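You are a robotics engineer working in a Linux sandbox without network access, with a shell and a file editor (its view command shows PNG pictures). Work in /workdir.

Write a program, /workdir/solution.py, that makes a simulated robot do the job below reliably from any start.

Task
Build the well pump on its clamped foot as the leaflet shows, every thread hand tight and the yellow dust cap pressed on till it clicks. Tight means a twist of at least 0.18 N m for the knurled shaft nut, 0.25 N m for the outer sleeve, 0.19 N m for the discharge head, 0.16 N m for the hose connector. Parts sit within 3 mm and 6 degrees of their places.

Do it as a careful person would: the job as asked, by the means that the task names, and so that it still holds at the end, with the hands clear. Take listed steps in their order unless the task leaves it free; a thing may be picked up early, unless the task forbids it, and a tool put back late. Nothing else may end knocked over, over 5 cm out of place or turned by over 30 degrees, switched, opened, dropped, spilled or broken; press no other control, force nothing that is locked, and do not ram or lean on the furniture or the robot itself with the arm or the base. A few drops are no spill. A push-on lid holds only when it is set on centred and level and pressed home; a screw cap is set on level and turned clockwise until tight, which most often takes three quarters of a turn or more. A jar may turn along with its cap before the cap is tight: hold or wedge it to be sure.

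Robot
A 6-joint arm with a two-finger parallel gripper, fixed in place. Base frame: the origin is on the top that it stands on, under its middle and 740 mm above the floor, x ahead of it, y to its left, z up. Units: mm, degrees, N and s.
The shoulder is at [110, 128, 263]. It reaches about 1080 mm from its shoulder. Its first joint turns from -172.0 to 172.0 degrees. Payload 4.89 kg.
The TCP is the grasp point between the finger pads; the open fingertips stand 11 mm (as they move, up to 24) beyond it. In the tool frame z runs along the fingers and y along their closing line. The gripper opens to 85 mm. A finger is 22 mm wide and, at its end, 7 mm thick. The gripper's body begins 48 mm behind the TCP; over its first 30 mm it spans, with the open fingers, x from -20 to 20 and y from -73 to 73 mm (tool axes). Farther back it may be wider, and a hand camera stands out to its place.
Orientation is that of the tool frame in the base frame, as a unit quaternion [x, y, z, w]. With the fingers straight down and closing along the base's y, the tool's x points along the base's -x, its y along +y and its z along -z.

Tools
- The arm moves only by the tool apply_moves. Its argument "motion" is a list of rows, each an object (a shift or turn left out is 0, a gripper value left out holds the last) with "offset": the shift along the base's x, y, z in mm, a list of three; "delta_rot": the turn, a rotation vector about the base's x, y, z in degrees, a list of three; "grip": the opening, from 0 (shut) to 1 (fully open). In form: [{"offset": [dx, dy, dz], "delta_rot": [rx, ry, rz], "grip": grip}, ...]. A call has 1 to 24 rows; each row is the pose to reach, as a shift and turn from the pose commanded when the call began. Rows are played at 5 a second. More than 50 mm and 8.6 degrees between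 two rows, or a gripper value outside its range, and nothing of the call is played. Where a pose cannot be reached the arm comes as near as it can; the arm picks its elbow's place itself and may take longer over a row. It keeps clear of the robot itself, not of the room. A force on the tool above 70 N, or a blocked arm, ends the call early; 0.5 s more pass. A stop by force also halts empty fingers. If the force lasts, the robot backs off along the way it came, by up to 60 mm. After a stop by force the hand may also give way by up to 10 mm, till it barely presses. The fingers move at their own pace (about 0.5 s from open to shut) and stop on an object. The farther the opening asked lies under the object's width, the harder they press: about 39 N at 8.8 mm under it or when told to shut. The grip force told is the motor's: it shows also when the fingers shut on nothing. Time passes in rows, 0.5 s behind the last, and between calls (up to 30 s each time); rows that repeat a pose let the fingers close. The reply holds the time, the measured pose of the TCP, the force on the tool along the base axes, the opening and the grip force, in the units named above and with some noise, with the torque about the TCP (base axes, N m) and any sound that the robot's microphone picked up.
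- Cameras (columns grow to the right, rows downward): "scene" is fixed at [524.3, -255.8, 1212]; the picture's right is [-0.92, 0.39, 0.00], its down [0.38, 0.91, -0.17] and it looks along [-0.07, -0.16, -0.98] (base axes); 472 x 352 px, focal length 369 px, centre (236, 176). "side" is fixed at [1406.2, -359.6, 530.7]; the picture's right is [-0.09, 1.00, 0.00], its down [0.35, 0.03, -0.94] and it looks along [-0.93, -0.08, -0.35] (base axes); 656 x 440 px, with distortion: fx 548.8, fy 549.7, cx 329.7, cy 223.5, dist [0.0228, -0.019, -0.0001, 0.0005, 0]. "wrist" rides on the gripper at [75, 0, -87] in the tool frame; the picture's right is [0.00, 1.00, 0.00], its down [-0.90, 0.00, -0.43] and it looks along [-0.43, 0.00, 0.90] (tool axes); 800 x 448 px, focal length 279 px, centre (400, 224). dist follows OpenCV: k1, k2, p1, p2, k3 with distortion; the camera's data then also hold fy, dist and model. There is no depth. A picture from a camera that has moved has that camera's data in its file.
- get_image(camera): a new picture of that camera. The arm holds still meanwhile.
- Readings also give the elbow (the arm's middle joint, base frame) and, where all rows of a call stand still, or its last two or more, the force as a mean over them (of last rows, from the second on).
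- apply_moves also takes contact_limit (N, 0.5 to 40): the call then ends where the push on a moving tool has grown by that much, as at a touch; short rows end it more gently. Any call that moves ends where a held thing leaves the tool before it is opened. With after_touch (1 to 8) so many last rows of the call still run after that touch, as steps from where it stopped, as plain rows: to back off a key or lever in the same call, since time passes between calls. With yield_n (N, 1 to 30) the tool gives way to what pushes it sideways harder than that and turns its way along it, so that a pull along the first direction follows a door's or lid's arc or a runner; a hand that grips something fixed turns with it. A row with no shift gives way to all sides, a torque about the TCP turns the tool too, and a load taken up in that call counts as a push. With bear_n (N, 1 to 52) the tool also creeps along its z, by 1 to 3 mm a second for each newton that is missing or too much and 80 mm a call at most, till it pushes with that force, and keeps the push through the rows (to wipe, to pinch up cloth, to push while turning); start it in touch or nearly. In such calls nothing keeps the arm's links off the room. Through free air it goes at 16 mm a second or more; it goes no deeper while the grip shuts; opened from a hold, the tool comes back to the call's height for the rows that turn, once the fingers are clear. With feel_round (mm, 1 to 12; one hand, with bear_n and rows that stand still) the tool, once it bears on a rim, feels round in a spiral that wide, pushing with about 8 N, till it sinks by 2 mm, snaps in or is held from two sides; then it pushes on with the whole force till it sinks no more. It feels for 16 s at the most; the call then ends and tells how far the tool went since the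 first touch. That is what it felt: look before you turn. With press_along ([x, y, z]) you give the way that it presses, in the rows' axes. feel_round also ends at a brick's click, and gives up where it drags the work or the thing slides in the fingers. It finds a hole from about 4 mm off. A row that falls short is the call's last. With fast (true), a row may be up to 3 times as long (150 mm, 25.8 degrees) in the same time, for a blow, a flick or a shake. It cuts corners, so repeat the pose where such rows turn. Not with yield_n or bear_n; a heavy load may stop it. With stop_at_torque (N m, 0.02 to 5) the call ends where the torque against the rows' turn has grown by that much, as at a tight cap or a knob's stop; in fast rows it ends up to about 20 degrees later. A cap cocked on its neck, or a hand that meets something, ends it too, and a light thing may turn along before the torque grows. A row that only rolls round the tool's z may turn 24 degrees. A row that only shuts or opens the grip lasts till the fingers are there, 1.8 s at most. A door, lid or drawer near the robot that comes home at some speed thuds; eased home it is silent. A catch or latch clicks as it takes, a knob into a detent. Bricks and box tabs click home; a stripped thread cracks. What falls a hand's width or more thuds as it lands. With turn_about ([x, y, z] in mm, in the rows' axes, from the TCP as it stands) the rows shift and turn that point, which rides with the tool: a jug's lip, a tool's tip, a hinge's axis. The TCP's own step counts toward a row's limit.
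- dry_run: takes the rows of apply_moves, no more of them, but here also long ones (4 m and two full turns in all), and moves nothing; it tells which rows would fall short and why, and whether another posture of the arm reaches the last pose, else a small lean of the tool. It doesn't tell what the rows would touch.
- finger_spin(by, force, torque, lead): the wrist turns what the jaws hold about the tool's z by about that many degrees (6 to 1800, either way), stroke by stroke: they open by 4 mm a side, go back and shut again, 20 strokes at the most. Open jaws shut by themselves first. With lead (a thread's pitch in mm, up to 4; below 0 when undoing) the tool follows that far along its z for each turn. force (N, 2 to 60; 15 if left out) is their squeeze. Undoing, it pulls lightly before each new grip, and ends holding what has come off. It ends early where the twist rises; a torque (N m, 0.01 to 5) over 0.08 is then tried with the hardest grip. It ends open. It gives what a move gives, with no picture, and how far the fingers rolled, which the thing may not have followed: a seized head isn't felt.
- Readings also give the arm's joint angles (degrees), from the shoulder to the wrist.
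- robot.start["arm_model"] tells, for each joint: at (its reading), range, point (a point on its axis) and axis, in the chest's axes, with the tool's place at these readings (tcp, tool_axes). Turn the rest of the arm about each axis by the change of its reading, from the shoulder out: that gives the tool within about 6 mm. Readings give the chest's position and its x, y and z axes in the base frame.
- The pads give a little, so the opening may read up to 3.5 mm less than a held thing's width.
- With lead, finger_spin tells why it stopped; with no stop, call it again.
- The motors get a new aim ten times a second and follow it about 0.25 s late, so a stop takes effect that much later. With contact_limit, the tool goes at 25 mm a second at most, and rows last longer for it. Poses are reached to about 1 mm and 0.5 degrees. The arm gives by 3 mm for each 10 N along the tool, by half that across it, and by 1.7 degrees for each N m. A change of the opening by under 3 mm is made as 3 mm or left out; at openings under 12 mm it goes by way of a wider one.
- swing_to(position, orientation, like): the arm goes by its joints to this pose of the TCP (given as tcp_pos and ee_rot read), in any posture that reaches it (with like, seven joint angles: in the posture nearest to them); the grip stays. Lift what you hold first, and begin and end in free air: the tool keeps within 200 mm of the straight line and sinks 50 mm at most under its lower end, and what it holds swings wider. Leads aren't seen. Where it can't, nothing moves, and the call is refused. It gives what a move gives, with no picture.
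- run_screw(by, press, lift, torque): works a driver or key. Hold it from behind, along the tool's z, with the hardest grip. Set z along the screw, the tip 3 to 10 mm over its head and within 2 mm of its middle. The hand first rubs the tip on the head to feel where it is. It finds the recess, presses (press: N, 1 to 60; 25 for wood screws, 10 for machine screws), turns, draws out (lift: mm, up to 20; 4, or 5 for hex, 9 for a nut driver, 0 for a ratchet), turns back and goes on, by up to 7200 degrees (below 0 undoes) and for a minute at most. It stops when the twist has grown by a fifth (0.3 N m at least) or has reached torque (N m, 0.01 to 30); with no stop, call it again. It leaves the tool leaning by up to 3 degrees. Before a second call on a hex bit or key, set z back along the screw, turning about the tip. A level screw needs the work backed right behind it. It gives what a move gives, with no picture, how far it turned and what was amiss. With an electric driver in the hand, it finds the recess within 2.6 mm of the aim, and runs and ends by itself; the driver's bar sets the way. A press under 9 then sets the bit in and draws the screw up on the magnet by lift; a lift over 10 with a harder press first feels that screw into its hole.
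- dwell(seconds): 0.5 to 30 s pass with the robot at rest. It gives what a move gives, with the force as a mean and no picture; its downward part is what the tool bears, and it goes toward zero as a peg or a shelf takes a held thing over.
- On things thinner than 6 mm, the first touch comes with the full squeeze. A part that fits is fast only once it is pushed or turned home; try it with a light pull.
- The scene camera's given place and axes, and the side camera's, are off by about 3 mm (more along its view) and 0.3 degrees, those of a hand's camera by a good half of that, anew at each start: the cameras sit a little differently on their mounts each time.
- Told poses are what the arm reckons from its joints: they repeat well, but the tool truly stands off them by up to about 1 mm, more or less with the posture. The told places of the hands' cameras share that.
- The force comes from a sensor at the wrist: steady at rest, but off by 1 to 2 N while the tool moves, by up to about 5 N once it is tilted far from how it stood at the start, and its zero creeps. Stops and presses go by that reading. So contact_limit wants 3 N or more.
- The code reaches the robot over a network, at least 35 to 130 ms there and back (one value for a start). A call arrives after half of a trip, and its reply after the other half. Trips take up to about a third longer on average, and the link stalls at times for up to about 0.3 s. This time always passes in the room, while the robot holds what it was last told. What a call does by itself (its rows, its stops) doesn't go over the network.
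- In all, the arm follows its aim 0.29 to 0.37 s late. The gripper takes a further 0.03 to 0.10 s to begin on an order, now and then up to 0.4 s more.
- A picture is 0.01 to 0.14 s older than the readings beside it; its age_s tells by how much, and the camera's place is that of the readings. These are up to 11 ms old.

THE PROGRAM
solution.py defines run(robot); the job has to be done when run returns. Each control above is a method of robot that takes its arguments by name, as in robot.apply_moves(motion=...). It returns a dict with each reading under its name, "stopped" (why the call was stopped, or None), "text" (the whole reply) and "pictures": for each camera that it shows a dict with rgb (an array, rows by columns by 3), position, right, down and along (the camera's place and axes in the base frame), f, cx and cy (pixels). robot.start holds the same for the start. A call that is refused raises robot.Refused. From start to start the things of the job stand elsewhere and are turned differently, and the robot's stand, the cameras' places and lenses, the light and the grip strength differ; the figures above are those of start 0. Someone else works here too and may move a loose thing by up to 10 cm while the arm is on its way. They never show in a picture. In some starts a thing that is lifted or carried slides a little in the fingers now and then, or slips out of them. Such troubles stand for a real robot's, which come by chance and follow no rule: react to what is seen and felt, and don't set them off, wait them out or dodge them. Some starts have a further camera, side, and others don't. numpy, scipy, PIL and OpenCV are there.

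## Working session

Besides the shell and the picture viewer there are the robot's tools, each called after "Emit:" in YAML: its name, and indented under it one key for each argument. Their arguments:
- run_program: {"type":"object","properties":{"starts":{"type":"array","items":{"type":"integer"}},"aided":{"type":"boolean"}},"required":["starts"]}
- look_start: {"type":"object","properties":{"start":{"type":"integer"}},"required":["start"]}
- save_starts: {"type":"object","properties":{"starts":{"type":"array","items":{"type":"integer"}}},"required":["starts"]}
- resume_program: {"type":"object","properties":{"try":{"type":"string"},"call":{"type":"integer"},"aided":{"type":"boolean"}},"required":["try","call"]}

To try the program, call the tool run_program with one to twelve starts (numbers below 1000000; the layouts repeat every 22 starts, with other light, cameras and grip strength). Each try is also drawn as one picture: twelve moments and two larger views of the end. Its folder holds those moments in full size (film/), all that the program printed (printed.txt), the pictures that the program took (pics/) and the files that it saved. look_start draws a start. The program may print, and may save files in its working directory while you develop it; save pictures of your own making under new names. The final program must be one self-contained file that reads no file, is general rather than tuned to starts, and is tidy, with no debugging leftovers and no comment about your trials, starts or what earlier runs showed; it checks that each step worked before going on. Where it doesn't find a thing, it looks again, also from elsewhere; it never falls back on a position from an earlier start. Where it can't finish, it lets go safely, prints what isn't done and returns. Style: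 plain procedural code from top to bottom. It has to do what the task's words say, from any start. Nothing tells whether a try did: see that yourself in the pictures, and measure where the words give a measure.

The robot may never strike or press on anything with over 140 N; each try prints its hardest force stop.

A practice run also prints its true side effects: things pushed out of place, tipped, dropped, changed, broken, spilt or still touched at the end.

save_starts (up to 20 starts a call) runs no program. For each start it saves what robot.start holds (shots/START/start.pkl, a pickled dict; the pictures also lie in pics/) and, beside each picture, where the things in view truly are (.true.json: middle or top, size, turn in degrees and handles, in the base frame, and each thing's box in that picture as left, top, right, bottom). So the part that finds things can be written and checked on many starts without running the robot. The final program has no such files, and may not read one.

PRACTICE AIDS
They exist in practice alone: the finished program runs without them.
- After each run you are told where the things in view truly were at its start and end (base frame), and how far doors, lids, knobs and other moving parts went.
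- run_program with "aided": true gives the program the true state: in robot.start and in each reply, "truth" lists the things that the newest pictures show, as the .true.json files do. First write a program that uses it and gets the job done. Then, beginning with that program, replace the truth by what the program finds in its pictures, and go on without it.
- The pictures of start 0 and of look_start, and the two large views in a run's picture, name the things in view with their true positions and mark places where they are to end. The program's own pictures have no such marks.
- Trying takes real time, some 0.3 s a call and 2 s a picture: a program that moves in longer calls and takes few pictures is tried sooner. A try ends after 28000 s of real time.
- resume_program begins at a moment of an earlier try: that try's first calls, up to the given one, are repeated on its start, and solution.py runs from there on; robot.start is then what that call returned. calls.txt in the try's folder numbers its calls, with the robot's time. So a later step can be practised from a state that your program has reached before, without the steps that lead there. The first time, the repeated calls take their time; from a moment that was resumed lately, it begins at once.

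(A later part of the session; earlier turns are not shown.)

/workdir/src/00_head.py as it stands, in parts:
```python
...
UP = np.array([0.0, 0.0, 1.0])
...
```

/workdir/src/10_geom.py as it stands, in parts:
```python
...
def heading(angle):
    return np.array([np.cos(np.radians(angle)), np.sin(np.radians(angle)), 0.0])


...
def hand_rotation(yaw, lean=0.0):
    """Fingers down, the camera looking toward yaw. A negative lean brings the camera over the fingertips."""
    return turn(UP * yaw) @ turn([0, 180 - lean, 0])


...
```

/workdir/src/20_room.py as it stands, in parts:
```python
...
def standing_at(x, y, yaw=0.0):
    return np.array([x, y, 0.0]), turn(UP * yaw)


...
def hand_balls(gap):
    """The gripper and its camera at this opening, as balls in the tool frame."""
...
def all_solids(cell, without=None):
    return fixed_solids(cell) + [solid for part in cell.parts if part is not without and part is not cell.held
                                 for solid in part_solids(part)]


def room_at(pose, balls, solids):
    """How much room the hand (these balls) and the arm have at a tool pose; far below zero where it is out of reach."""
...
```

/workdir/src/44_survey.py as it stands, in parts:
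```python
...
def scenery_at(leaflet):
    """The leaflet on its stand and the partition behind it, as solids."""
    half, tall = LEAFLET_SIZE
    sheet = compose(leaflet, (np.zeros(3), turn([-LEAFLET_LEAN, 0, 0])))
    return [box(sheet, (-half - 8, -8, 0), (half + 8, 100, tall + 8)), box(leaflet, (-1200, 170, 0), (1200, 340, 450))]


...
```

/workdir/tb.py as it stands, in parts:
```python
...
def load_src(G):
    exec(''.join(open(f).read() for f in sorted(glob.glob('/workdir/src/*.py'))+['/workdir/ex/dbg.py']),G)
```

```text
rim [ -0.59   1.84 -16.5 ] 0.43 0.96
PICK valve poppet [342.81 -88.31   0.  ] 320.0 0.0 19.89
  grip [-2.23 -0.07  0.  ] -0.17 0.51 11.7 38.8 y -0.11
   true [-0.12  0.28 29.4 ] tilt 0 yaw 151.0 off axis 
   true [-0.94 -0.42 29.21] tilt 0 yaw -121.0 off axis [1.03 0.51]
   {'contact_limit': 12} t 1128.2 part [  0.3   0.2 173.7] F [0.1, 1.0, 0.5] g 11.7 38.8 TOUCH 
== DONE 15 t 1130.9
PICK hose connector [ 241.49 -479.41   16.  ] 59.29 0.0 16.35
PUT [ 457.14 -216.82    0.  ] 25.01
   {'contact_limit': 5} t 1161.3 part [164.  173.2  15.2] F [-0.2, 1.0, -0.7] g 20.8 38.5 TOUCH 
PICK hose connector [ 462.18 -239.15   16.  ] 104.77 -45.0 16.44
PUT [ 457.14 -216.82    0.  ] 25.85
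   {'contact_limit': 5} t 1190.3 part [158.3 192.9   0.4] F [1.8, -0.3, 2.2] g 20.8 38.7 TOUCH 
rim [ -0.4   -0.89 -21.5 ] -0.33 1.0
PICK hose connector [ 456.74 -217.72    0.  ] 310.0 0.0 19.9
  grip [-0.92 -0.38  0.  ] -0.32 1.0 20.8 38.9 y -0.46
   true [ 0.29  0.56 24.5 ] tilt 0 yaw 30.0 off axis 
   true [ 0.17  0.44 23.9 ] tilt 0 yaw -1.0 off axis [1.03 0.51]
   {'contact_limit': 6} t 1218.5 part [ -0.1   0.8 191.5] F [0.3, 0.9, 0.9] g 20.8 38.7 TOUCH 
   spin t 1270.8 [299.5, -409.3, 232.6] F [0.6, 0.6, 0.2] g 32.0 0.1  ['fingers rolled: 720.0']
   spin t 1307.0 [299.3, -409.9, 231.6] F [0.1, 0.4, 0.2] g 32.0 0.0 the twist at the wrist rose to the torque asked for ['fingers rolled: 331.0']
  flats 3.63 2.51
   truth [300.0, -410.0, 208.0] [186.0, 229.0] 4.0 0
  twist [0.21 0.3  0.28 0.3 ] 0.29 0.01 32.0
   {'contact_limit': 4} t 1337.4 [298.8, -411.2, 253.1] F [0.5, 0.5, 1.0] g 12.5 0.0 TOUCH 
  top 0.4
== DONE 16 t 1338.6
rim [-3.18  0.31 -8.5 ] 0.14 0.88
PICK dust cap [ 304.4  -523.44    0.  ] 280.0 -20.0 16.63
  grip [-0.6  -0.02  0.  ] 0.07 0.65 26.8 38.8 y -0.35
PUT [ 457.14 -216.82    0.  ] 26.77
   {'contact_limit': 5} t 1359.5 part [158.7 193.3  -0. ] F [-0.5, 0.2, 0.2] g 26.8 38.6 TOUCH 
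rim [ 0.46 -0.27 -8.5 ] 0.21 0.99
PICK dust cap [ 457.6  -217.09    0.  ] 310.0 0.0 19.9
  grip [-0.33 -0.52  0.  ] -0.82 0.74 26.8 38.7 y -0.27
   {'contact_limit': 6} t 1383.5 part [ -0.2   0.5 216. ] F [0.8, 0.2, 0.8] g 26.8 38.8 TOUCH 
   {'contact_limit': 4} t 1389.0 [299.3, -410.4, 257.0] F [0.5, 0.5, 1.1] g 0.0 28.5 TOUCH 
  top 1.8
    t 1393.6 [299.3, -410.3, 255.6] F [0.9, 8.6, 28.0] g 0.0 28.7  ['heard: snap']
  pressed 0.4 [ 0.9  8.6 28. ] 1
== DONE 17 t 1395.0
The pump is built.

start 14: the program ran to its end; ended at 1432 s after 629 calls; force stops 0; side effects: none; picture: runs/032_start14/film.png
truly, at the start (base frame, mm): strainer ring middle [261.0, -517.0, 11.0], turned 12.0 degrees; stage impeller middle [461.0, -516.0, 5.0], turned -50.0 degrees; diffuser bowl middle [319.0, -784.0, 10.0], turned 84.0 degrees; stage impeller middle [191.0, -659.0, 5.0], turned -39.0 degrees; diffuser bowl middle [367.0, -667.0, 10.0], turned -92.0 degrees; stage impeller middle [490.0, -431.0, 5.0], turned 165.0 degrees; diffuser bowl middle [191.0, -778.0, 10.0], turned 55.0 degrees; stage impeller middle [346.0, -920.0, 5.0], turned -52.0 degrees; diffuser bowl middle [371.0, -580.0, 10.0], turned 12.0 degrees; bearing spider middle [438.0, -908.0, 6.0], turned 22.0 degrees; shaft bush middle [417.0, -371.0, 9.0], turned 90.0 degrees; valve poppet middle [238.0, -384.0, 16.0], turned -88.0 degrees; knurled shaft nut middle [136.0, -492.0, 5.0], turned 63.0 degrees; outer sleeve middle [242.0, -221.0, 29.0], turned -77.0 degrees; discharge head middle [119.0, -342.0, 17.0], turned -159.0 degrees; hose connector middle [393.0, -115.0, 16.0], turned -83.0 degrees
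truly, at the end (base frame, mm): strainer ring middle [300.0, -410.0, 33.0], turned 13.0 degrees; stage impeller middle [300.0, -410.0, 79.0], turned -87.0 degrees; diffuser bowl middle [300.0, -409.0, 98.0], turned 130.0 degrees; stage impeller middle [300.0, -410.0, 96.0], turned -29.0 degrees; diffuser bowl middle [300.0, -410.0, 81.0], turned -91.0 degrees; stage impeller middle [300.0, -410.0, 62.0], turned 150.0 degrees; diffuser bowl middle [300.0, -409.0, 115.0], turned 70.0 degrees; stage impeller middle [300.0, -410.0, 113.0], turned 92.0 degrees; diffuser bowl middle [300.0, -410.0, 64.0], turned 13.0 degrees; bearing spider middle [300.0, -409.0, 128.0], turned 141.0 degrees; shaft bush middle [300.0, -409.0, 134.0], turned 73.0 degrees; valve poppet middle [300.0, -409.0, 190.0], turned -12.0 degrees; knurled shaft nut middle [300.0, -410.0, 147.0], turned 165.0 degrees; outer sleeve middle [300.0, -410.0, 106.0], turned 30.0 degrees; discharge head middle [300.0, -410.0, 176.0], turned -122.0 degrees; hose connector middle [300.0, -410.0, 207.0], turned -54.0 degrees
11.9 43.6 TOUCH 
rim [ -0.74  -0.92 -16.5 ] 0.37 1.0
PICK valve poppet [ 329.78 -640.51    0.  ] 280.0 0.0 19.96
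  grip [-1.95  0.07  0.  ] -0.19 0.49 11.9 42.9 y -0.42
   true [-0.05 -0.16 28.7 ] tilt 0 yaw -14.0 off axis 
   true [ 0.89  0.29 29.29] tilt 0 yaw -12.0 off axis [0.79 0.76]
== DONE 15 t 1193.1
PICK hose connector [ 414.02 -113.58   16.  ] 7.8 0.0 18.72
PUT [ 330.52 -639.59    0.  ] 22.14
   {'contact_limit': 5} t 1214.7 part [  12.4 -240.6   15.8] F [0.8, 0.1, 0.9] g 20.8 42.0 TOUCH 
PICK hose connector [ 312.44 -652.24   16.  ] 30.44 -40.0 15.95
PUT [ 330.52 -639.59    0.  ] 21.16
   {'contact_limit': 5} t 1244.6 part [  29.7 -229.6    0.8] F [0.4, 0.3, 0.7] g 20.8 42.9 TOUCH 
rim [ -0.35  -0.83 -21.5 ] -0.63 1.0
PICK hose connector [ 330.16 -640.42    0.  ] 280.0 0.0 19.96
  grip [-1.71  0.29  0.  ] -0.62 1.0 20.8 43.0 y 0.11
   true [ 0.15 -0.28 24.7 ] tilt 0 yaw -59.0 off axis 
   true [ 0.55  0.13 24.3 ] tilt 0 yaw -57.0 off axis [-0.21  0.76]
   {'contact_limit': 6} t 1271.0 part [ -0.1  -0.5 191.5] F [0.2, 0.1, 1.1] g 20.8 43.2 TOUCH 
   spin t 1322.6 [299.8, -409.5, 233.2] F [0.2, 0.1, 0.4] g 31.7 0.1  ['fingers rolled: 720.0']
   spin t 1357.5 [299.7, -409.6, 231.9] F [0.3, -0.2, 0.1] g 31.7 0.0 the twist at the wrist rose to the torque asked for ['fingers rolled: 331.0']
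  flats 12.64 2.13
   truth [300.0, -410.0, 208.0] [186.0, 229.0] -48.0 0
  twist [0.23 0.26 0.27 0.27 0.3  0.29 0.3 ] 0.3 0.01 32.0
   {'contact_limit': 4} t 1390.0 [300.4, -410.3, 253.1] F [0.3, 0.3, 1.2] g 12.5 0.0 TOUCH 
  top 0.4
== DONE 16 t 1391.1
rim [ 0.05 -0.94 -8.5 ] 0.09 0.97
PICK dust cap [ 367.79 -260.44    0.  ] 300.0 0.0 19.99
  grip [-0.85 -0.08  0.  ] -0.78 0.78 26.7 42.7 y 0.07
   {'contact_limit': 6} t 1412.7 part [  0.1  -0.1 226.7] F [0.5, -1.3, -0.7] g 26.7 43.2 TOUCH 
   {'bear_n': 8, 'feel_round': 2.5, 'press_along': [0, 0, -1]} t 1419.9 part [  0.5  -0.6 216.1] F [-1.0, -0.3, 1.2] g 26.7 42.4 it sank and bears again, or is held from two sides ['the tool went since the first touch: [0.7, -0.3, 0.1]']
   felt round t 1419.9 part [  0.5  -0.6 216.1] F [-1.0, -0.3, 1.2] g 26.7 42.4 it sank and bears again, or is held from two sides ['the tool went since the first touch: [0.7, -0.3, 0.1]']
   {'contact_limit': 4} t 1425.3 [300.3, -409.3, 256.8] F [0.4, -0.1, 1.8] g 0.0 32.8 TOUCH 
  top 1.6
    t 1429.0 [299.7, -409.5, 255.3] F [-1.2, 5.9, 22.9] g 0.0 32.6  ['heard: snap']
  pressed 0.1 [-1.2  5.9 22.9] 1
== DONE 17 t 1430.4
The pump is built.

start 15: the program ran to its end; ended at 1322 s after 545 calls; force stops 0; side effects: none; picture: runs/032_start15/film.png
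truly, at the start (base frame, mm): strainer ring middle [502.0, -166.0, 11.0], turned 84.0 degrees; stage impeller middle [650.0, -609.0, 5.0], turned -48.0 degrees; diffuser bowl middle [637.0, -168.0, 10.0], turned 178.0 degrees; stage impeller middle [809.0, -598.0, 5.0], turned 134.0 degrees; diffuser bowl middle [637.0, -321.0, 10.0], turned 36.0 degrees; stage impeller middle [598.0, -435.0, 5.0], turned 49.0 degrees; diffuser bowl middle [573.0, -504.0, 10.0], turned -131.0 degrees; stage impeller middle [492.0, -376.0, 5.0], turned -83.0 degrees; diffuser bowl middle [681.0, -408.0, 10.0], turned -25.0 degrees; bearing spider middle [753.0, -245.0, 6.0], turned 13.0 degrees; shaft bush middle [451.0, -321.0, 9.0], turned 92.0 degrees; valve poppet middle [441.0, -84.0, 17.0], turned -70.0 degrees; knurled shaft nut middle [343.0, -320.0, 5.0], turned -148.0 degrees; outer sleeve middle [258.0, -188.0, 30.0], turned 164.0 degrees; discharge head middle [551.0, -80.0, 18.0], turned -109.0 degrees; hose connector middle [395.0, -280.0, 16.0], turned 17.0 degrees
truly, at the end (base frame, mm): strainer ring middle [432.0, -219.0, 33.0], turned 3.0 degrees; stage impeller middle [432.0, -219.0, 96.0], turned -108.0 degrees; diffuser bowl middle [432.0, -220.0, 64.0], turned 162.0 degrees; stage impeller middle [431.0, -219.0, 113.0], turned 15.0 degrees; diffuser bowl middle [432.0, -219.0, 81.0], turned 20.0 degrees; stage impeller middle [432.0, -219.0, 79.0], turned 74.0 degrees; diffuser bowl middle [431.0, -220.0, 115.0], turned -132.0 degrees; stage impeller middle [432.0, -219.0, 62.0], turned -105.0 degrees; diffuser bowl middle [432.0, -219.0, 98.0], turned -41.0 degrees; bearing spider middle [431.0, -219.0, 128.0], turned -3.0 degrees; shaft bush middle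 [432.0, -219.0, 134.0], turned 92.0 degrees; valve poppet middle [432.0, -219.0, 190.0], turned -86.0 degrees; knurled shaft nut middle [431.0, -219.0, 147.0], turned 111.0 degrees; outer sleeve middle [431.0, -219.0, 106.0], turned -178.0 degrees; discharge head middle [431.0, -219.0, 176.0], turned -146.0 degrees; hose connector middle [431.0, -219.0, 208.0], turned 92.0 degrees
.4 ]
   {'contact_limit': 8} t 957.6 part [  0.4  -0.5 165.2] F [0.0, -0.3, -2.4] g 42.8 43.6 TOUCH 
   spin t 1012.9 [431.5, -219.8, 200.7] F [-0.3, -0.5, 0.4] g 64.3 0.1  ['fingers rolled: 720.0']
   spin t 1044.3 [431.3, -219.2, 198.7] F [0.0, -0.6, 0.1] g 64.3 0.1  ['fingers rolled: 360.0']
   spin t 1057.9 [432.0, -220.3, 199.1] F [-0.4, -0.3, 0.4] g 64.3 0.1 the twist at the wrist rose to the torque asked for ['fingers rolled: 0.0']
  twist [0.26 0.29 0.3  0.31] 0.3 0.02 42.8
   {'contact_limit': 4} t 1078.6 [431.7, -219.7, 217.7] F [-0.1, -1.1, 1.7] g 28.4 0.1 TOUCH 
  top 0.3
== DONE 14 t 1079.7
rim [ -1.62  -0.48 -16.5 ] 0.36 0.99
PICK valve poppet [441.92 -84.66   0.  ] 330.0 0.0 19.94
  grip [-2.95  0.16  0.  ] -0.5 0.53 12.0 43.7 y 0.2
   true [ 1.17  0.18 28.6 ] tilt 0 yaw -70.0 off axis 
   true [ 0.54 -0.06 28.9 ] tilt 0 yaw -86.0 off axis [-0.78  0.4 ]
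== DONE 15 t 1105.1
PICK hose connector [ 391.94 -260.63   16.  ] -75.99 -40.0 3.4
PUT [ 615.4  -383.14    0.  ] 23.66
   {'contact_limit': 5} t 1125.9 part [ 184.2 -164.     2.3] F [-0.2, -1.0, 2.7] g 20.8 44.1 TOUCH 
rim [  0.78  -0.5  -21.5 ] -0.64 1.0
PICK hose connector [ 616.18 -383.65    0.  ] 310.0 0.0 19.9
  grip [-1.41  0.1   0.  ] -0.6 1.0 20.8 43.4 y 0.57
   true [ 0.57  0.77 23.8 ] tilt 0 yaw 90.0 off axis 
   true [ 0.83  0.01 24.6 ] tilt 0 yaw 89.0 off axis [-0.78  0.4 ]
   {'contact_limit': 6} t 1152.9 part [  0.6   0.1 191.6] F [0.1, -0.7, 1.1] g 20.8 43.7 TOUCH 
   spin t 1205.8 [431.2, -218.8, 232.8] F [-0.8, -0.8, -0.2] g 32.0 0.0  ['fingers rolled: 720.0']
   spin t 1242.2 [431.4, -219.0, 231.9] F [-0.2, -0.3, -0.3] g 32.0 0.1 the twist at the wrist rose to the torque asked for ['fingers rolled: 331.0']
  flats -15.28 2.67
   truth [431.0, -219.0, 208.0] [186.0, 229.0] 105.0 0
  twist [0.17 0.18 0.18 0.2  0.2  0.24 0.25 0.27 0.29 0.3  0.29 0.3 ] 0.29 0.04 32.0
   {'contact_limit': 4} t 1279.7 [432.1, -218.9, 253.6] F [0.0, -0.6, 2.0] g 12.4 0.1 TOUCH 
  top 0.9
== DONE 16 t 1280.8
rim [-1.08 -1.41 -8.5 ] 0.17 0.93
PICK dust cap [ 386.57 -142.2     0.  ] 330.0 0.0 6.63
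  grip [-1.46  0.34  0.  ] -0.72 0.97 26.8 43.7 y 0.28
   {'contact_limit': 6} t 1309.0 part [  0.7  -0.3 216. ] F [0.1, -1.2, 1.9] g 26.8 44.2 TOUCH 
   {'contact_limit': 4} t 1314.5 [431.1, -219.4, 257.2] F [-0.1, -0.1, 2.0] g 0.0 34.0 TOUCH 
  top 2.0
    t 1319.2 [431.3, -219.8, 255.4] F [-3.6, 2.8, 26.1] g 0.0 33.7  ['heard: snap']
  pressed 0.2 [-3.6  2.8 26.1] 1
== DONE 17 t 1320.5
The pump is built.

start 16: the program ran to its end; ended at 1384 s after 596 calls; force stops 0; side effects: none; picture: runs/032_start16/film.png
truly, at the start (base frame, mm): strainer ring middle [389.0, -257.0, 11.0], turned -157.0 degrees; stage impeller middle [236.0, -566.0, 5.0], turned -47.0 degrees; diffuser bowl middle [424.0, -554.0, 10.0], turned 159.0 degrees; stage impeller middle [450.0, -430.0, 5.0], turned 100.0 degrees; diffuser bowl middle [192.0, -383.0, 10.0], turned -113.0 degrees; stage impeller middle [367.0, -673.0, 5.0], turned -113.0 degrees; diffuser bowl middle [194.0, -677.0, 10.0], turned 41.0 degrees; stage impeller middle [420.0, -831.0, 5.0], turned 129.0 degrees; diffuser bowl middle [272.0, -766.0, 10.0], turned -100.0 degrees; bearing spider middle [492.0, -715.0, 6.0], turned -10.0 degrees; shaft bush middle [310.0, -491.0, 9.0], turned -61.0 degrees; valve poppet middle [153.0, -239.0, 16.0], turned 0.0 degrees; knurled shaft nut middle [372.0, -147.0, 5.0], turned -6.0 degrees; outer sleeve middle [326.0, -406.0, 29.0], turned 3.0 degrees; discharge head middle [383.0, -48.0, 17.0], turned -7.0 degrees; hose connector middle [502.0, -334.0, 16.0], turned -38.0 degrees
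truly, at the end (base frame, mm): strainer ring middle [300.0, -309.0, 33.0], turned 143.0 degrees; stage impeller middle [300.0, -310.0, 79.0], turned -32.0 degrees; diffuser bowl middle [300.0, -310.0, 81.0], turned 159.0 degrees; stage impeller middle [300.0, -310.0, 62.0], turned 93.0 degrees; diffuser bowl middle [300.0, -310.0, 64.0], turned -144.0 degrees; stage impeller middle [300.0, -310.0, 96.0], turned -91.0 degrees; diffuser bowl middle [300.0, -310.0, 98.0], turned 55.0 degrees; stage impeller middle [300.0, -310.0, 113.0], turned -151.0 degrees; diffuser bowl middle [300.0, -310.0, 115.0], turned -86.0 degrees; bearing spider middle [300.0, -310.0, 128.0], turned 35.0 degrees; shaft bush middle [300.0, -310.0, 133.0], turned -46.0 degrees; valve poppet middle [301.0, -310.0, 190.0], turned 90.0 degrees; knurled shaft nut middle [300.0, -310.0, 147.0], turned -51.0 degrees; outer sleeve middle [300.0, -310.0, 106.0], turned 118.0 degrees; discharge head middle [300.0, -310.0, 176.0], turned -61.0 degrees; hose connector middle [300.0, -310.0, 208.0], turned -56.0 degrees
-0.17   0.36 -16.5 ] 0.28 1.0
PICK valve poppet [ 153.12 -238.97    0.  ] 270.0 -45.0 8.23
  grip [-0.58 -0.26  0.  ] 0.11 0.33 12.1 35.5 y -0.18
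   true [-14.6    0.01  27.7 ] tilt 1 yaw 0.0 off axis 
PUT [ 267.96 -545.73    0.  ] 26.73
   {'contact_limit': 5} t 1124.7 part [ -32.4 -235.8   -0.7] F [1.5, 4.2, -1.9] g 12.1 36.3 TOUCH 
rim [  0.72  -0.22 -16.5 ] 0.33 1.0
PICK valve poppet [ 268.68 -545.95    0.  ] 280.0 0.0 19.94
  grip [-2.16 -0.14  0.  ] -0.34 0.53 12.1 36.1 y -0.32
   true [ 0.27  0.17 28.3 ] tilt 1 yaw 0.0 off axis 
   true [ 0.3  -0.52 29.  ] tilt 1 yaw 90.0 off axis [ 0.6  -0.46]
== DONE 15 t 1153.2
PICK hose connector [ 516.62 -318.63   16.  ] -130.71 -45.0 18.72
PUT [ 267.96 -545.73    0.  ] 20.06
   {'contact_limit': 5} t 1176.0 part [ -32.6 -236.6   -0.2] F [1.9, 1.7, -0.6] g 20.9 35.8 TOUCH 
rim [  0.29  -0.46 -21.5 ] -0.38 1.0
PICK hose connector [ 268.25 -546.19    0.  ] 280.0 0.0 19.94
  grip [-1.53  0.64  0.  ] -0.52 1.0 20.9 35.6 y 0.32
   true [ 0.26  0.46 24.  ] tilt 0 yaw -75.0 off axis 
   true [ 0.57  0.73 24.3 ] tilt 0 yaw -61.0 off axis [-0.4   0.54]
   {'contact_limit': 6} t 1202.6 part [ -0.2  -0.6 191.4] F [0.8, 2.6, -0.1] g 20.9 35.6 TOUCH 
   spin t 1255.2 [300.0, -309.5, 233.5] F [0.1, 1.5, -1.2] g 32.0 0.1  ['fingers rolled: 720.0']
   spin t 1291.4 [300.1, -309.9, 232.4] F [0.1, 1.9, -1.6] g 32.0 0.0 the twist at the wrist rose to the torque asked for ['fingers rolled: 340.0']
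  flats 15.59 2.29
   truth [300.0, -310.0, 208.0] [186.0, 229.0] -44.0 0
  twist [0.19 0.2  0.2  0.21 0.22 0.24 0.25 0.27 0.29 0.29 0.31] 0.3 0.0 32.0
   {'contact_limit': 4} t 1327.7 [300.6, -309.8, 253.0] F [-0.7, 1.8, 0.2] g 12.4 0.1 TOUCH 
  top 0.3
== DONE 16 t 1328.9
rim [ 1.77  1.81 -8.5 ] 0.15 1.0
PICK dust cap [ 226.08 -177.02    0.  ] 330.0 -20.0 15.8
  grip [-0.61  0.44  0.  ] -0.0 0.65 26.8 35.8 y 0.52
PUT [ 267.96 -545.73    0.  ] 26.61
   {'contact_limit': 5} t 1349.2 part [ -32.6 -236.4   -0.1] F [0.7, 2.4, 0.0] g 26.8 35.3 TOUCH 
rim [ 0.04 -0.68 -8.5 ] 0.13 0.99
PICK dust cap [ 268.   -546.41    0.  ] 280.0 0.0 19.94
  grip [-0.71  0.49  0.  ] -0.85 0.82 26.8 36.1 y 0.46
   {'contact_limit': 6} t 1373.3 part [  0.1  -0.5 216.2] F [-0.3, 2.4, 0.4] g 26.8 35.9 TOUCH 
   {'contact_limit': 4} t 1378.8 [300.5, -309.7, 256.8] F [-0.4, 2.2, 0.0] g 0.0 25.4 TOUCH 
  top 1.6
    t 1381.6 [300.1, -309.7, 255.4] F [-2.2, 6.8, 14.9] g 0.0 26.1  ['heard: snap']
  pressed 0.2 [-2.2  6.8 14.9] 1
== DONE 17 t 1382.7
The pump is built.

start 17: the program ran to its end; ended at 1367 s after 581 calls; force stops 0; side effects: none; picture: runs/032_start17/film.png
truly, at the start (base frame, mm): strainer ring middle [617.0, -153.0, 11.0], turned 143.0 degrees; stage impeller middle [384.0, 72.0, 5.0], turned 8.0 degrees; diffuser bowl middle [604.0, -10.0, 10.0], turned -20.0 degrees; stage impeller middle [899.0, -226.0, 5.0], turned 11.0 degrees; diffuser bowl middle [462.0, 78.0, 10.0], turned 102.0 degrees; stage impeller middle [934.0, -34.0, 5.0], turned 82.0 degrees; diffuser bowl middle [818.0, -224.0, 10.0], turned -175.0 degrees; stage impeller middle [755.0, -103.0, 5.0], turned 3.0 degrees; diffuser bowl middle [704.0, 44.0, 10.0], turned 81.0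 degrees; bearing spider middle [847.0, -51.0, 6.0], turned -78.0 degrees; shaft bush middle [1022.0, -29.0, 9.0], turned 3.0 degrees; valve poppet middle [532.0, -31.0, 17.0], turned -128.0 degrees; knurled shaft nut middle [418.0, -185.0, 5.0], turned 100.0 degrees; outer sleeve middle [416.0, -84.0, 30.0], turned 85.0 degrees; discharge head middle [269.0, -23.0, 18.0], turned 9.0 degrees; hose connector middle [300.0, -165.0, 16.0], turned -38.0 degrees
truly, at the end (base frame, mm): strainer ring middle [511.0, -100.0, 33.0], turned 143.0 degrees; stage impeller middle [510.0, -100.0, 62.0], turned 0.0 degrees; diffuser bowl middle [510.0, -101.0, 64.0], turned -50.0 degrees; stage impeller middle [510.0, -100.0, 96.0], turned -60.0 degrees; diffuser bowl middle [511.0, -101.0, 81.0], turned 87.0 degrees; stage impeller middle [510.0, -100.0, 113.0], turned 120.0 degrees; diffuser bowl middle [511.0, -100.0, 115.0], turned -175.0 degrees; stage impeller middle [510.0, -100.0, 79.0], turned 0.0 degrees; diffuser bowl middle [511.0, -100.0, 98.0], turned 65.0 degrees; bearing spider middle [510.0, -100.0, 128.0], turned -93.0 degrees; shaft bush middle [511.0, -100.0, 134.0], turned 93.0 degrees; valve poppet middle [510.0, -100.0, 190.0], turned -157.0 degrees; knurled shaft nut middle [510.0, -100.0, 147.0], turned 114.0 degrees; outer sleeve middle [510.0, -100.0, 106.0], turned 151.0 degrees; discharge head middle [510.0, -100.0, 176.0], turned 46.0 degrees; hose connector middle [510.0, -100.0, 208.0], turned 51.0 degrees
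 [0.5, 0.7, 1.4] g 28.5 0.0 TOUCH 
  top 0.6
== DONE 14 t 1088.3
rim [ -0.53  -0.54 -16.5 ] 0.33 1.0
PICK valve poppet [533.16 -30.21   0.  ] 20.0 -10.0 8.17
  grip [-0.3   0.22  0.  ] 0.26 0.42 11.5 37.5 y 0.33
   true [-0.63  0.66 30.46] tilt 1 yaw -127.0 off axis 
PUT [717.84  55.96   0.  ] 26.82
   {'contact_limit': 5} t 1110.3 part [207.4 154.5  -0.2] F [0.3, -0.6, 1.1] g 11.5 38.1 TOUCH 
rim [  0.21  -0.72 -16.5 ] 0.28 0.96
PICK valve poppet [718.05  55.24   0.  ] 350.0 0.0 19.92
  grip [-2.19  0.09  0.  ] -0.37 0.49 11.5 37.3 y 0.39
   true [ 0.81 -0.05 28.1 ] tilt 0 yaw -157.0 off axis 
   true [ 0.33 -0.54 28.8 ] tilt 0 yaw -157.0 off axis [-0.97 -0.52]
== DONE 15 t 1138.0
PICK hose connector [ 313.51 -148.77   16.  ] -128.69 -45.0 19.32
PUT [717.84  55.96   0.  ] 25.42
   {'contact_limit': 5} t 1161.8 part [207.3 155.4   0.2] F [0.9, 1.2, -0.2] g 20.8 37.8 TOUCH 
rim [ -0.15   0.3  -21.5 ] -0.6 1.0
PICK hose connector [717.69  56.25   0.  ] 350.0 0.0 19.92
  grip [-1.19  0.55  0.  ] -0.61 1.0 20.8 38.2 y 0.52
   true [ 0.46 -0.5  23.9 ] tilt 0 yaw 60.0 off axis 
   true [-0.24 -0.35 24.3 ] tilt 0 yaw 45.0 off axis [ 0.03 -0.52]
   {'contact_limit': 6} t 1188.9 part [  0.   -0.1 191.3] F [0.6, 0.7, 1.4] g 20.8 37.4 TOUCH 
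   spin t 1240.9 [510.7, -99.6, 233.4] F [0.6, 0.6, -0.1] g 31.6 0.1  ['fingers rolled: 720.0']
   spin t 1276.5 [511.2, -100.1, 231.9] F [-0.1, 0.3, 0.0] g 31.6 0.1 the twist at the wrist rose to the torque asked for ['fingers rolled: 340.0']
  flats -5.79 2.46
   truth [510.0, -100.0, 208.0] [186.0, 229.0] 54.0 0
  twist [0.21 0.28 0.28 0.29 0.3 ] 0.29 0.01 31.9
   {'contact_limit': 4} t 1307.3 [511.3, -99.9, 253.9] F [0.5, 0.7, 1.7] g 12.4 0.0 TOUCH 
  top 1.2
== DONE 16 t 1308.5
rim [ 0.64  5.22 -8.5 ] 0.06 0.82
PICK dust cap [286.49 115.8    0.  ] 0.0 -10.0 19.9
  grip [-0.59 -0.03  0.  ] -0.74 1.0 26.7 37.7 y 0.16
PUT [717.84  55.96   0.  ] 26.56
   {'contact_limit': 5} t 1329.3 part [207.4 155.5   0.3] F [0.7, 0.6, 2.0] g 26.7 38.3 TOUCH 
rim [ 0.35  0.57 -8.5 ] 0.17 0.93
PICK dust cap [718.19  56.53   0.  ] 350.0 0.0 19.92
  grip [-0.92  0.15  0.  ] -0.81 0.96 26.7 37.6 y 0.16
   {'contact_limit': 6} t 1353.7 part [  0.2  -0.3 216.4] F [0.3, 1.1, 1.7] g 26.7 37.9 TOUCH 
   {'contact_limit': 4} t 1359.1 [510.9, -99.0, 257.8] F [0.2, 0.6, 2.1] g 0.0 28.3 TOUCH 
  top 2.6
    t 1363.7 [510.7, -99.1, 256.1] F [-6.1, 4.3, 26.8] g 0.0 28.2  ['heard: snap']
  pressed 0.9 [-6.1  4.3 26.8] 1
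== DONE 17 t 1365.0
The pump is built.
```

```bash
cd /workdir; for s in 0 1 8 9 10 11 13 14 15 16 17; do echo "--- $s"; grep -E "RETRY|LOST|not there|neighbour|no route|bad grip|out of reach|heard: (thud|crack)|calib" runs/032_start$s/printed.txt | cut -c1-170; done; cat tmp/g.py; cat tb.py
```

```text
--- 0
calib [ 289.18 -431.91    0.14   -1.18    1.85    0.05    0.01   -0.02] res [ 0.03 -0.   -0.07  0.09  0.14 -0.03 -0.07 -0.06  0.    0.05 -0.03 -0.05]
   bad grip t 342.2 [527.6, -505.3, 26.1] F [0.2, 0.1, 0.4] g 28.3 0.0  
RETRY
--- 1
no route [ 390.4  -368.12  353.33] [  71.46 -221.04  353.22]
calib [ 325.61 -253.79    1.86    0.57    1.12   -0.02    0.08    0.01] res [ 0.04 -0.06 -0.05 -0.02 -0.04  0.08  0.05 -0.  ]
   bad grip t 99.8 [387.2, -364.1, 26.6] F [-0.8, -0.5, 1.7] g 28.0 0.0  
RETRY
no route [ 387.09 -363.87   71.67] [  71.46 -221.04  353.22]
    t 762.8 part [ 133.6 -128.   103.9] F [-0.8, -0.5, 1.3] g 46.1 0.0 the held thing left the tool ['heard: thud']
RETRY
LOST outer sleeve
no route [ 307.74 -451.35  353.21] [  71.46 -221.04  353.22]
--- 8
calib [ 430.87 -149.38   -0.42   -0.54   -0.27    0.02   -0.02    0.09] res [ 0.18  0.16 -0.08 -0.17 -0.09  0.04 -0.02 -0.02]
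   bad grip t 179.2 [538.8, -116.5, 26.7] F [0.6, -0.3, 0.8] g 28.4 0.0  
RETRY
--- 9
calib [ 459.7  -150.06    1.32    0.36   -0.72   -0.02    0.05    0.  ] res [-0.02  0.08  0.12 -0.04 -0.02 -0.07 -0.03  0.01 -0.05  0.02]
RETRY
--- 10
calib [ 430.16 -147.73    1.85    2.01   -2.24   -0.08    0.08    0.05] res [ 0.07  0.11  0.05 -0.06  0.08 -0.03 -0.2  -0.02]
--- 11
calib [ 300.73 -409.69    1.6    -0.69   -0.35    0.03    0.07    0.02] res [ 0.23  0.12 -0.14  0.15  0.12 -0.18  0.11  0.01 -0.12  0.03 -0.2  -0.12]
   bad grip t 116.5 [198.0, -364.5, 26.8] F [-1.7, -0.6, 0.3] g 28.4 0.2  
RETRY
--- 13
calib [ 298.88 -410.3     1.15    1.8     5.01   -0.08    0.05    0.06] res [ 0.03 -0.27 -0.02  0.09  0.08 -0.05 -0.15 -0.15 -0.08  0.13  0.14  0.25]
   bad grip t 197.4 [187.2, -690.2, 27.1] F [-0.4, 0.6, -0.6] g 28.3 0.1  
RETRY
--- 14
calib [ 299.98 -410.17    0.02    0.73    0.09   -0.03    0.      0.02] res [-0.   -0.04 -0.15  0.08  0.06 -0.03  0.08  0.13  0.   -0.1   0.02 -0.04]
   bad grip t 110.9 [493.2, -437.4, 26.5] F [0.6, -0.6, 0.4] g 28.4 0.0  
RETRY
no route [ 218.76 -359.29  158.89] [ 232.61 -389.7    93.02]
RETRY
no route [ 221.52 -355.91  159.29] [ 235.47 -386.61   92.25]
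RETRY
--- 15
calib [ 432.04 -219.48    0.18   -0.17    1.32    0.01    0.01    0.03] res [ 0.06 -0.14 -0.07  0.11  0.05 -0.01  0.01 -0.01 -0.04  0.05]
--- 16
calib [ 300.19 -309.43    0.37    0.21    1.94   -0.01    0.01    0.01] res [-0.05 -0.11 -0.02  0.04 -0.05  0.03  0.12  0.04]
   bad grip t 474.9 [373.5, -147.5, 25.0] F [0.7, 1.2, -0.1] g 14.0 0.0  
RETRY
--- 17
calib [511.01 -99.75  -0.53  -0.55   0.04   0.02  -0.02  -0.07] res [-0.17  0.19  0.01  0.12  0.24  0.07  0.04 -0.15 -0.04 -0.08 -0.08 -0.14]
from tb import *
load_src(globals())
def st(path):
    d=pickle.load(open(path,'rb')); cell=SimpleNamespace(**d,steps=STEPS[17-d['left']:],reply={'joint angles':[0]*7})
    for p in cell.parts: p.kind=[k for k in KINDS if k.name==p.kind.name][0]
    return cell
if __name__=='__main__':
    cell=st('/workdir/runs/030_start1/state12.pkl')
    p=[p for p in cell.parts if p.kind is SLEEVE][0]; p.pose=part_at(SLEEVE,(214,-180,308.2)).pose
    for along in (40,50,62,72,85):
        SLEEVE.side_grip=(58,along,14)
        for yaw in (308.2,128.2):
            print(along,yaw,[round(room_at(grasp_pose(p,yaw,l)[0],hand_balls(72),all_solids(cell,p))) for l in range(-45,46,5)], [(g.lean,round(g.score)) for g in grasp_options(cell,p,range(-45,46,5),(yaw,))])
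    SLEEVE.side_grip=(58,72,14)
    g=grasp_options(cell,p,sorted(range(-40,41,5),key=abs),(308.2,128.2)); print([(x.yaw,x.lean,round(x.score,1)) for x in g])
    cell.aim=g[0].pose; p.in_hand=compose(inverse(cell.aim),p.pose); cell.held=p; cell.gap=58
    import time; t=time.time(); w=way_out(cell); print(time.time()-t,[((q[0]-cell.aim[0]).round(0),round(room_at(q,carried_balls(58,p),all_solids(cell)),1)) for q in w])
    for pl in free_places(cell,p)[:2]:
        for pose in lying_poses(cell,pl)[:3]: print(pl,room_for(cell,[pose]),find_route(w[-1],tool_for(p,shifted(pose,UP*30)),carried_balls(58,p),all_solids(cell)) is not None) if setattr(p,'open_gap',72) is None else 0
import json,pickle,numpy as np,cv2,glob,os
from scipy.spatial.transform import Rotation as Rot
def loadpic(path):
    p=json.load(open(path[:-4]+'.json'))
    for k in ('position','right','down','along'): p[k]=np.array(p[k],float)
    p['rgb']=cv2.imread(path)[:,:,::-1].copy()
    return p
def start(i): return pickle.load(open(f'/workdir/shots/{i}/start.pkl','rb'))
def truth(i):
    th={}
    for c in ('scene','side','wrist'):
        try: t=json.load(open(f'/workdir/shots/{i}/pics/000_{c}.true.json'))['things']
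        except Exception as e: continue
        for x in t: th[(x['name'],tuple(x['centre']))]=x
    return list(th.values())
def ray(p,u,v):
    x=(u-p['cx'])/p['f']; y=(v-p['cy'])/p.get('fy',p['f'])
    d=p['right']*x+p['down']*y+p['along']
    return d/np.linalg.norm(d)
def onz(p,u,v,z):
    d=ray(p,u,v); return p['position']+d*(z-p['position'][2])/d[2]
def proj(p,X):
    d=np.asarray(X,float)-p['position']; z=d@p['along']
    return np.stack([p['cx']+p['f']*(d@p['right'])/z,p['cy']+p.get('fy',p['f'])*(d@p['down'])/z],-1)
def tri(obs):
    A=np.zeros((3,3));b=np.zeros(3)
    for p,u,v in obs:
        d=ray(p,u,v);M=np.eye(3)-np.outer(d,d);A+=M;b+=M@p['position']
    return np.linalg.solve(A,b)
def save(name,rgb): cv2.imwrite('/workdir/tmp/'+name+'.png',np.ascontiguousarray(rgb[:,:,::-1]))
def tile(ims,cols):
    h=max(i.shape[0] for i in ims);w=max(i.shape[1] for i in ims)
    rows=(len(ims)+cols-1)//cols
    m=np.zeros((rows*h,cols*w,3),np.uint8)
    for k,i in enumerate(ims): m[k//cols*h:k//cols*h+i.shape[0],k%cols*w:k%cols*w+i.shape[1]]=i
    return m
def ortho(p,c,z,half,res=0.2):
    n=int(round(half/res)); g=np.arange(-n,n+1)*res
    X,Y=np.meshgrid(c[0]+g,c[1]-g)
    uv=proj(p,np.stack([X,Y,np.full_like(X,z)],-1)).astype(np.float32)
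    return cv2.remap(p['rgb'],uv[...,0],uv[...,1],cv2.INTER_CUBIC)
def gain(i,k=1.4): return np.clip(i*float(k),0,255).astype(np.uint8)
def up(i,k): return cv2.resize(i,None,fx=k,fy=k,interpolation=cv2.INTER_CUBIC)
def pics(run,cam='wrist'):
    d=sorted(glob.glob(f'/workdir/runs/{run:03d}_*'))[0]
    return [loadpic(f) for f in sorted(glob.glob(d+f'/pics/*{cam}.png'))]
from scipy.optimize import least_squares
from scipy import ndimage as ndi
def corrected(p,k):
    M=np.stack([p['right'],p['down'],p['along']],1)
    q=dict(p); q['position']=p['position']+M@k[:3]
    M2=M@Rot.from_rotvec(np.radians(k[3:6])).as_matrix()
    q['right'],q['down'],q['along']=M2.T
    return q
def onzs(p,uv,z):
    uv=np.asarray(uv,float)
    d=p['right']*((uv[...,:1]-p['cx'])/p['f'])+p['down']*((uv[...,1:]-p['cy'])/p.get('fy',p['f']))+p['along']
    return p['position']+d*((z-p['position'][2])/d[...,2:])
def redges(p,c,z,r,w,sign,n=72,minstep=15):
    a=np.arange(n)*2*np.pi/n; s=np.arange(-w,w+.01,.1)
    X=np.stack([c[0]+np.outer(np.cos(a),r+s),c[1]+np.outer(np.sin(a),r+s),np.full((n,len(s)),z)],-1)
    uv=proj(p,X).astype(np.float32)
    I=cv2.remap(p['rgb'].astype(np.float32),uv[...,0],uv[...,1],cv2.INTER_LINEAR)
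    g=ndi.gaussian_filter1d(I,3,axis=1,order=1)*10
    g=np.linalg.norm(g,axis=2) if sign==0 else sign*g.mean(2)
    k=g[:,1:-1].argmax(1)+1; i=np.arange(n)
    ok=(g[i,k]>minstep)&(k>1)&(k<len(s)-2)
    return uv[i,k][ok]
def circfit(P,c0,r=None,fs=.15):
    f=lambda x:np.linalg.norm(P[:,:2]-x[:2],axis=1)-(x[2] if r is None else r)
    x0=list(c0[:2])+([np.median(np.linalg.norm(P[:,:2]-c0[:2],axis=1))] if r is None else [])
    o=least_squares(f,x0,loss='cauchy',f_scale=fs)
    return o.x,f(o.x)
def drawcirc(img,p,c,z,r,k,off,col=(255,0,255),n=90):
    a=np.arange(n)*2*np.pi/n
    uv=proj(p,np.stack([c[0]+r*np.cos(a),c[1]+r*np.sin(a),np.full(n,z)],-1))
    uv=(uv-off+.5)*k-.5
    for q in uv: cv2.circle(img,(int(round(q[0])),int(round(q[1]))),1,col,-1)
def front(p,c,z0,z1,half,res=0.1,grid=5):
    d=np.array(c[:2])-p['position'][:2]; d/=np.linalg.norm(d); t=np.array([d[1],-d[0]])
    g=np.arange(-half,half+1e-6,res); z=np.arange(z1,z0-1e-6,-res)
    G,Z=np.meshgrid(g,z)
    uv=proj(p,np.stack([c[0]+G*t[0],c[1]+G*t[1],Z],-1)).astype(np.float32)
    im=gain(cv2.remap(p['rgb'],uv[...,0],uv[...,1],cv2.INTER_CUBIC))
    for zz in np.arange(np.ceil(z0/grid)*grid,z1+.1,grid):
        y=int(round((z1-zz)/res)); im[y:y+1,::6]=(255,0,255); cv2.putText(im,'%d'%zz,(2,y-2),0,.45,(255,255,0))
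    for xx in np.arange(-(half//grid)*grid,half+.1,grid):
        x=int(round((xx+half)/res)); im[::6,x:x+1]=(255,0,255)
    return im
def top(p,c,z,half,res=0.1,grid=5):
    im=gain(ortho(p,c,z,half,res))
    for xx in np.arange(-(half//grid)*grid,half+.1,grid):
        x=int(round((xx+half)/res)); im[::6,x:x+1]=(255,0,255); im[x:x+1,::6]=(255,0,255)
    return im
def rpics(name,cam='wrist'):
    return [loadpic(f) for f in sorted(glob.glob(f'/workdir/runs/{name}/pics/*{cam}.png'))]
SURVEYS={0:'021_start0',1:'021_start1',35:'021_start35',36:'024_start36',**{i:'024_start%d'%i for i in range(2,13)}}
def load_src(G):
    exec(''.join(open(f).read() for f in sorted(glob.glob('/workdir/src/*.py'))+['/workdir/ex/dbg.py']),G)
```

View /workdir/runs/032_start12/film.png

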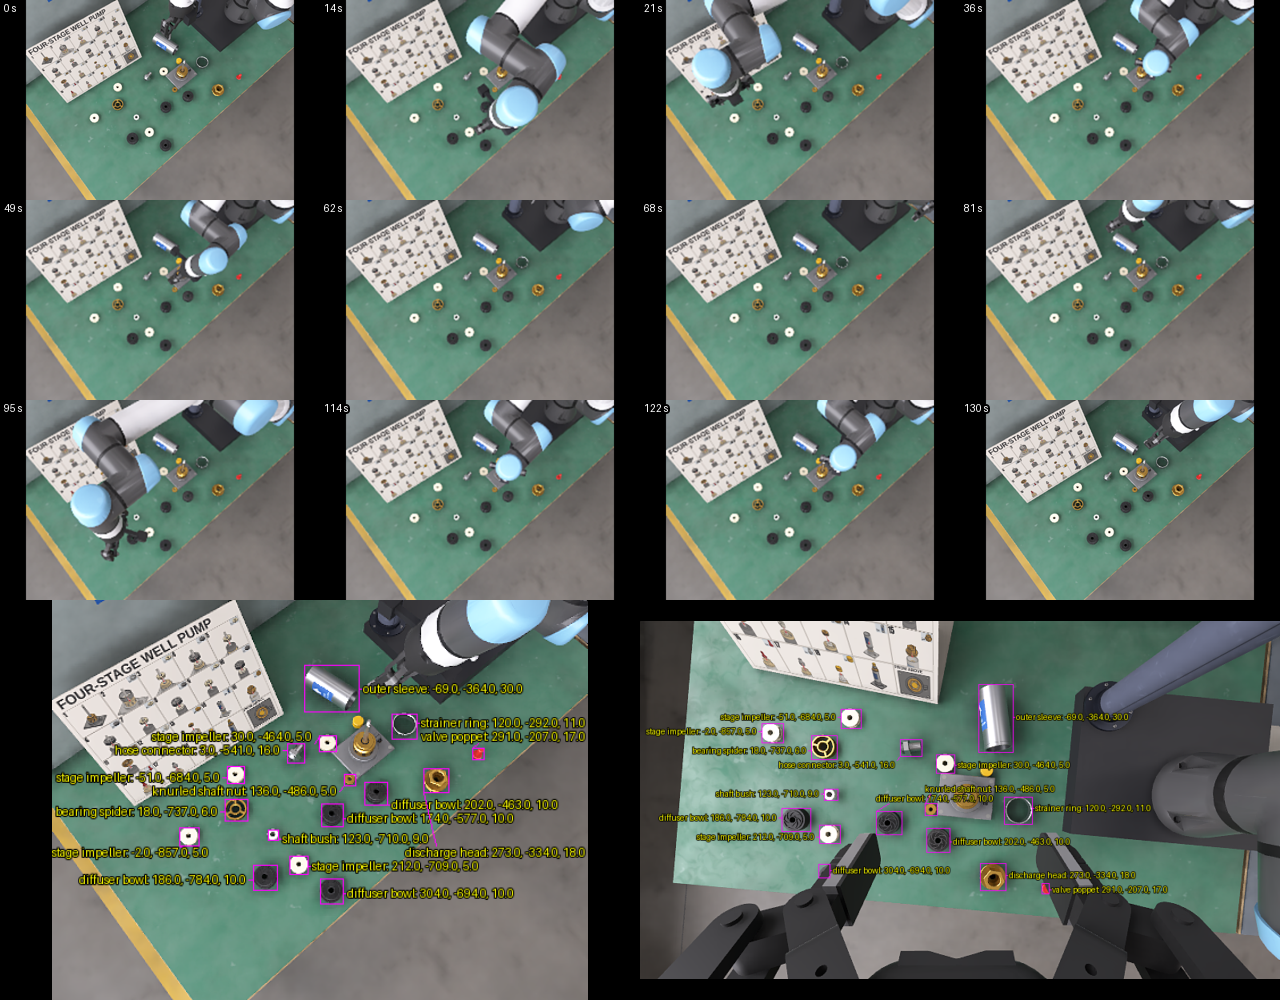

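```bash
cd /workdir; cat > tmp/c12.py <<'E'
from tb import *
load_src(globals())
cell=SimpleNamespace(held=None,foot=standing_at(98.5,-410.8,87),parts=[],pump=[(36, 0, 22), (26, 0, 55), (5.8, 0, 137), (4, 0, 152)],reply={'joint angles':[0]*7})
cell.leaflet=standing_at(-127.37,-708.89,83.25); cell.scenery=scenery_at(cell.leaflet)
d=pickle.load(open('runs/032_start0/state01.pkl','rb')); cell.mount=d['mount']
balls,solids=hand_balls(85),all_solids(cell)
for side in (-40,0,40):
  for lean in (-25,-15,-5,-35):
    out=[]
    for yaw in range(-180,180,20):
        place=cell.foot[0]+heading(yaw+90)*side+UP*290
        axes=hand_rotation(yaw,lean); pose=place-axes@cell.mount[0],axes
        out.append(int(max(-99,room_at(pose,balls,solids))))
    print(side,lean,*['%4d'%o for o in out])
E
python3 tmp/c12.py; ./pr 032_start14 170 | grep -B12 -A12 "no route" | head -70;  ./pr 032_start9 170 | grep -B12 -A12 "RETRY"
```

```text
-40 -25  -65  -56  -39  -21   -1   17   27   27   27   27   27   27   27  -99   14    2  -24  -67
-40 -15  -58  -48  -36  -19   -2   14   29   43   44   44   44   44   44  -99   10   -6  -30  -58
-40 -5  -45  -40  -29  -16   -3   10   23   36   45   46   46   46   46  -99   10   -8  -27  -43
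-40 -35  -75  -62  -41  -22    0   14   14   14   14   14   14   14   14  -99  -99  -99  -16  -69
0 -25  -56  -39  -22   -4   14   30   45   46   46   46   46   46   37  -99   -1  -23  -60  -67
0 -15  -44  -34  -19   -2   14   28   41   46   46   46   46   46   31  -99   -9  -32  -54  -54
0 -5  -32  -23  -11    0   13   25   36   44   46   46   46   40   26  -99  -12  -29  -37  -38
0 -35  -63  -46  -25   -4   14   32   42   42   38   42   42   42   41  -99  -99  -13  -55  -77
40 -25  -45  -27   -8   11   27   27   27   27   27   27   27   27   19    4  -16  -53  -70  -59
40 -15  -37  -20   -3   13   28   42   44   44   44   44   44   34   11   -6  -29  -57  -59  -48
40 -5  -25  -12    2   15   29   40   46   46   46   46   41   23    2  -16  -35  -44  -41  -36
40 -35  -52  -32  -11    9   14   14   14   14   14   14   14   14   14  -99   -5  -41  -72  -69
  grip [-2.07  0.69  0.  ] 0.07 0.88 42.9 42.7 y 0.53
   true [ 1.43 -0.49 23.2 ] tilt 0 yaw -158.0 off axis 
   true [ 1.33 -0.3  22.9 ] tilt 0 yaw -127.0 off axis [-1.21  1.76]
   L8 t 945.0 part [  0.6  -0.8 163.5] F [0.4, -0.2, -2.8] g 42.9 43.1 TOUCH 
   spin t 999.7 [300.1, -409.3, 199.8] F [0.4, 0.8, -0.5] g 64.4 0.1  ['fingers rolled: 720.0']
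   spin t 1037.5 [300.2, -409.4, 199.6] F [0.6, 0.1, -0.8] g 64.4 0.1 TWIST ['fingers rolled: 340.0']
  twist [0.29 0.34 0.35] 0.33 -0.01 42.2
   L4 t 1057.2 [300.3, -410.3, 217.4] F [0.7, 0.3, 1.0] g 28.1 0.1 TOUCH 
  top 0.0
== DONE 14 t 1058.3
rim [  3.48   1.87 -16.5 ] 0.37 1.0
PICK valve poppet [ 238.61 -384.67    0.  ] 220.0 -30.0 4.25
no route [ 218.76 -359.29  158.89] [ 232.61 -389.7    93.02]
RETRY
3 cap 0.94/-1 con 1.00/1 pop 0.82/1
rim [  0.75  -1.76 -16.5 ] 0.37 1.0
PICK valve poppet [ 238.61 -384.8     0.  ] 210.0 -10.0 3.68
no route [ 221.52 -355.91  159.29] [ 235.47 -386.61   92.25]
RETRY
3 cap 0.94/-1 con 1.00/2 pop 0.83/1
rim [  0.61  -1.5  -16.5 ] 0.4 0.99
PICK valve poppet [ 238.65 -384.52    0.  ] 210.0 -30.0 2.29
  grip [ 0.03 -0.04  0.  ] 0.33 0.38 11.9 42.5 y 0.32
   true [-8.19  0.08 31.64] tilt 1 yaw -88.0 off axis 
PUT [ 330.52 -639.59    0.  ] 26.85
   L5 t 1165.5 part [  29.8 -230.3   -0.4] F [1.1, -0.8, 0.0] g 11.9 43.6 TOUCH 
rim [ -0.74  -0.92 -16.5 ] 0.37 1.0
PICK valve poppet [ 329.78 -640.51    0.  ] 280.0 0.0 19.96
  grip [-1.95  0.07  0.  ] -0.19 0.49 11.9 42.9 y -0.42
   true [-0.05 -0.16 28.7 ] tilt 0 yaw -14.0 off axis 
  grip [-0.49  0.3   0.  ] -0.32 0.88 39.6 32.3 y 0.3
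   true [-2.44 -0.09 22.67] tilt 0 yaw 111.0 off axis 
   true [-3.14  0.11 22.11] tilt 0 yaw 121.0 off axis [ 0.3  -0.94]
   L12 t 111.9 part [  0.1  -0.1 133.7] F [2.4, -1.6, -11.6] g 39.6 32.5 TOUCH 
   pushed t 115.8 part [ 0.2  0.  62.7] F [-4.1, 1.8, 13.9] g 39.6 33.2  
   L4 t 125.6 [461.9, -151.0, 99.0] F [-0.5, -0.2, 0.9] g 19.6 0.1 TOUCH 
  top 5.48
  pressed -0.12 [-8.3  4.5 36.4] 0
== DONE 2 t 140.7
rim [  2.25  -3.   -10.  ] -0.09 0.92
PICK diffuser bowl [ 581.13 -220.12    0.  ] 320.0 -25.0 19.94
   L6 t 149.1 [585.5, -224.0, 40.5] F [-0.6, -0.6, 2.0] g 64.7 0.2 TOUCH 
RETRY
15 nut 0.98/2 pop 0.98/2 hea 0.96/2 bus 0.96/2 spi 0.96/3 bow 0.95/2 bow 0.94/52 sle 0.94/3 imp 0.94/1 imp 0.94/3 cap 0.93/-1 bow 0.92/5 imp 0.91/2 bow 0.90/2 con 1.00/5
rim [  3.16  -0.36 -10.  ] -0.11 0.94
PICK diffuser bowl [ 615.06 -178.13    0.  ] 330.0 -25.0 19.98
  grip [-0.44 -0.34  0.  ] 0.23 0.99 50.8 32.7 y 0.15
   true [-1.84  0.6  17.9 ] tilt 0 yaw -73.0 off axis 
   true [-1.69  0.46 18.17] tilt 0 yaw -88.0 off axis [0.25 0.05]
   L6 t 207.2 part [ 0.4 -0.2 54. ] F [-0.8, 0.1, 1.1] g 50.8 32.7 TOUCH 
== DONE 3 t 210.5
rim [ 1.17 -2.5  -5.25] 0.0 0.94
PICK stage impeller [ 565.41 -330.31    0.  ] 60.0 -25.0 17.28
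  grip [-0.39  0.88  0.  ] -0.35 0.83 39.6 33.1 y 0.76
   true [-3.04  0.38 22.75] tilt 0 yaw 85.0 off axis 
```

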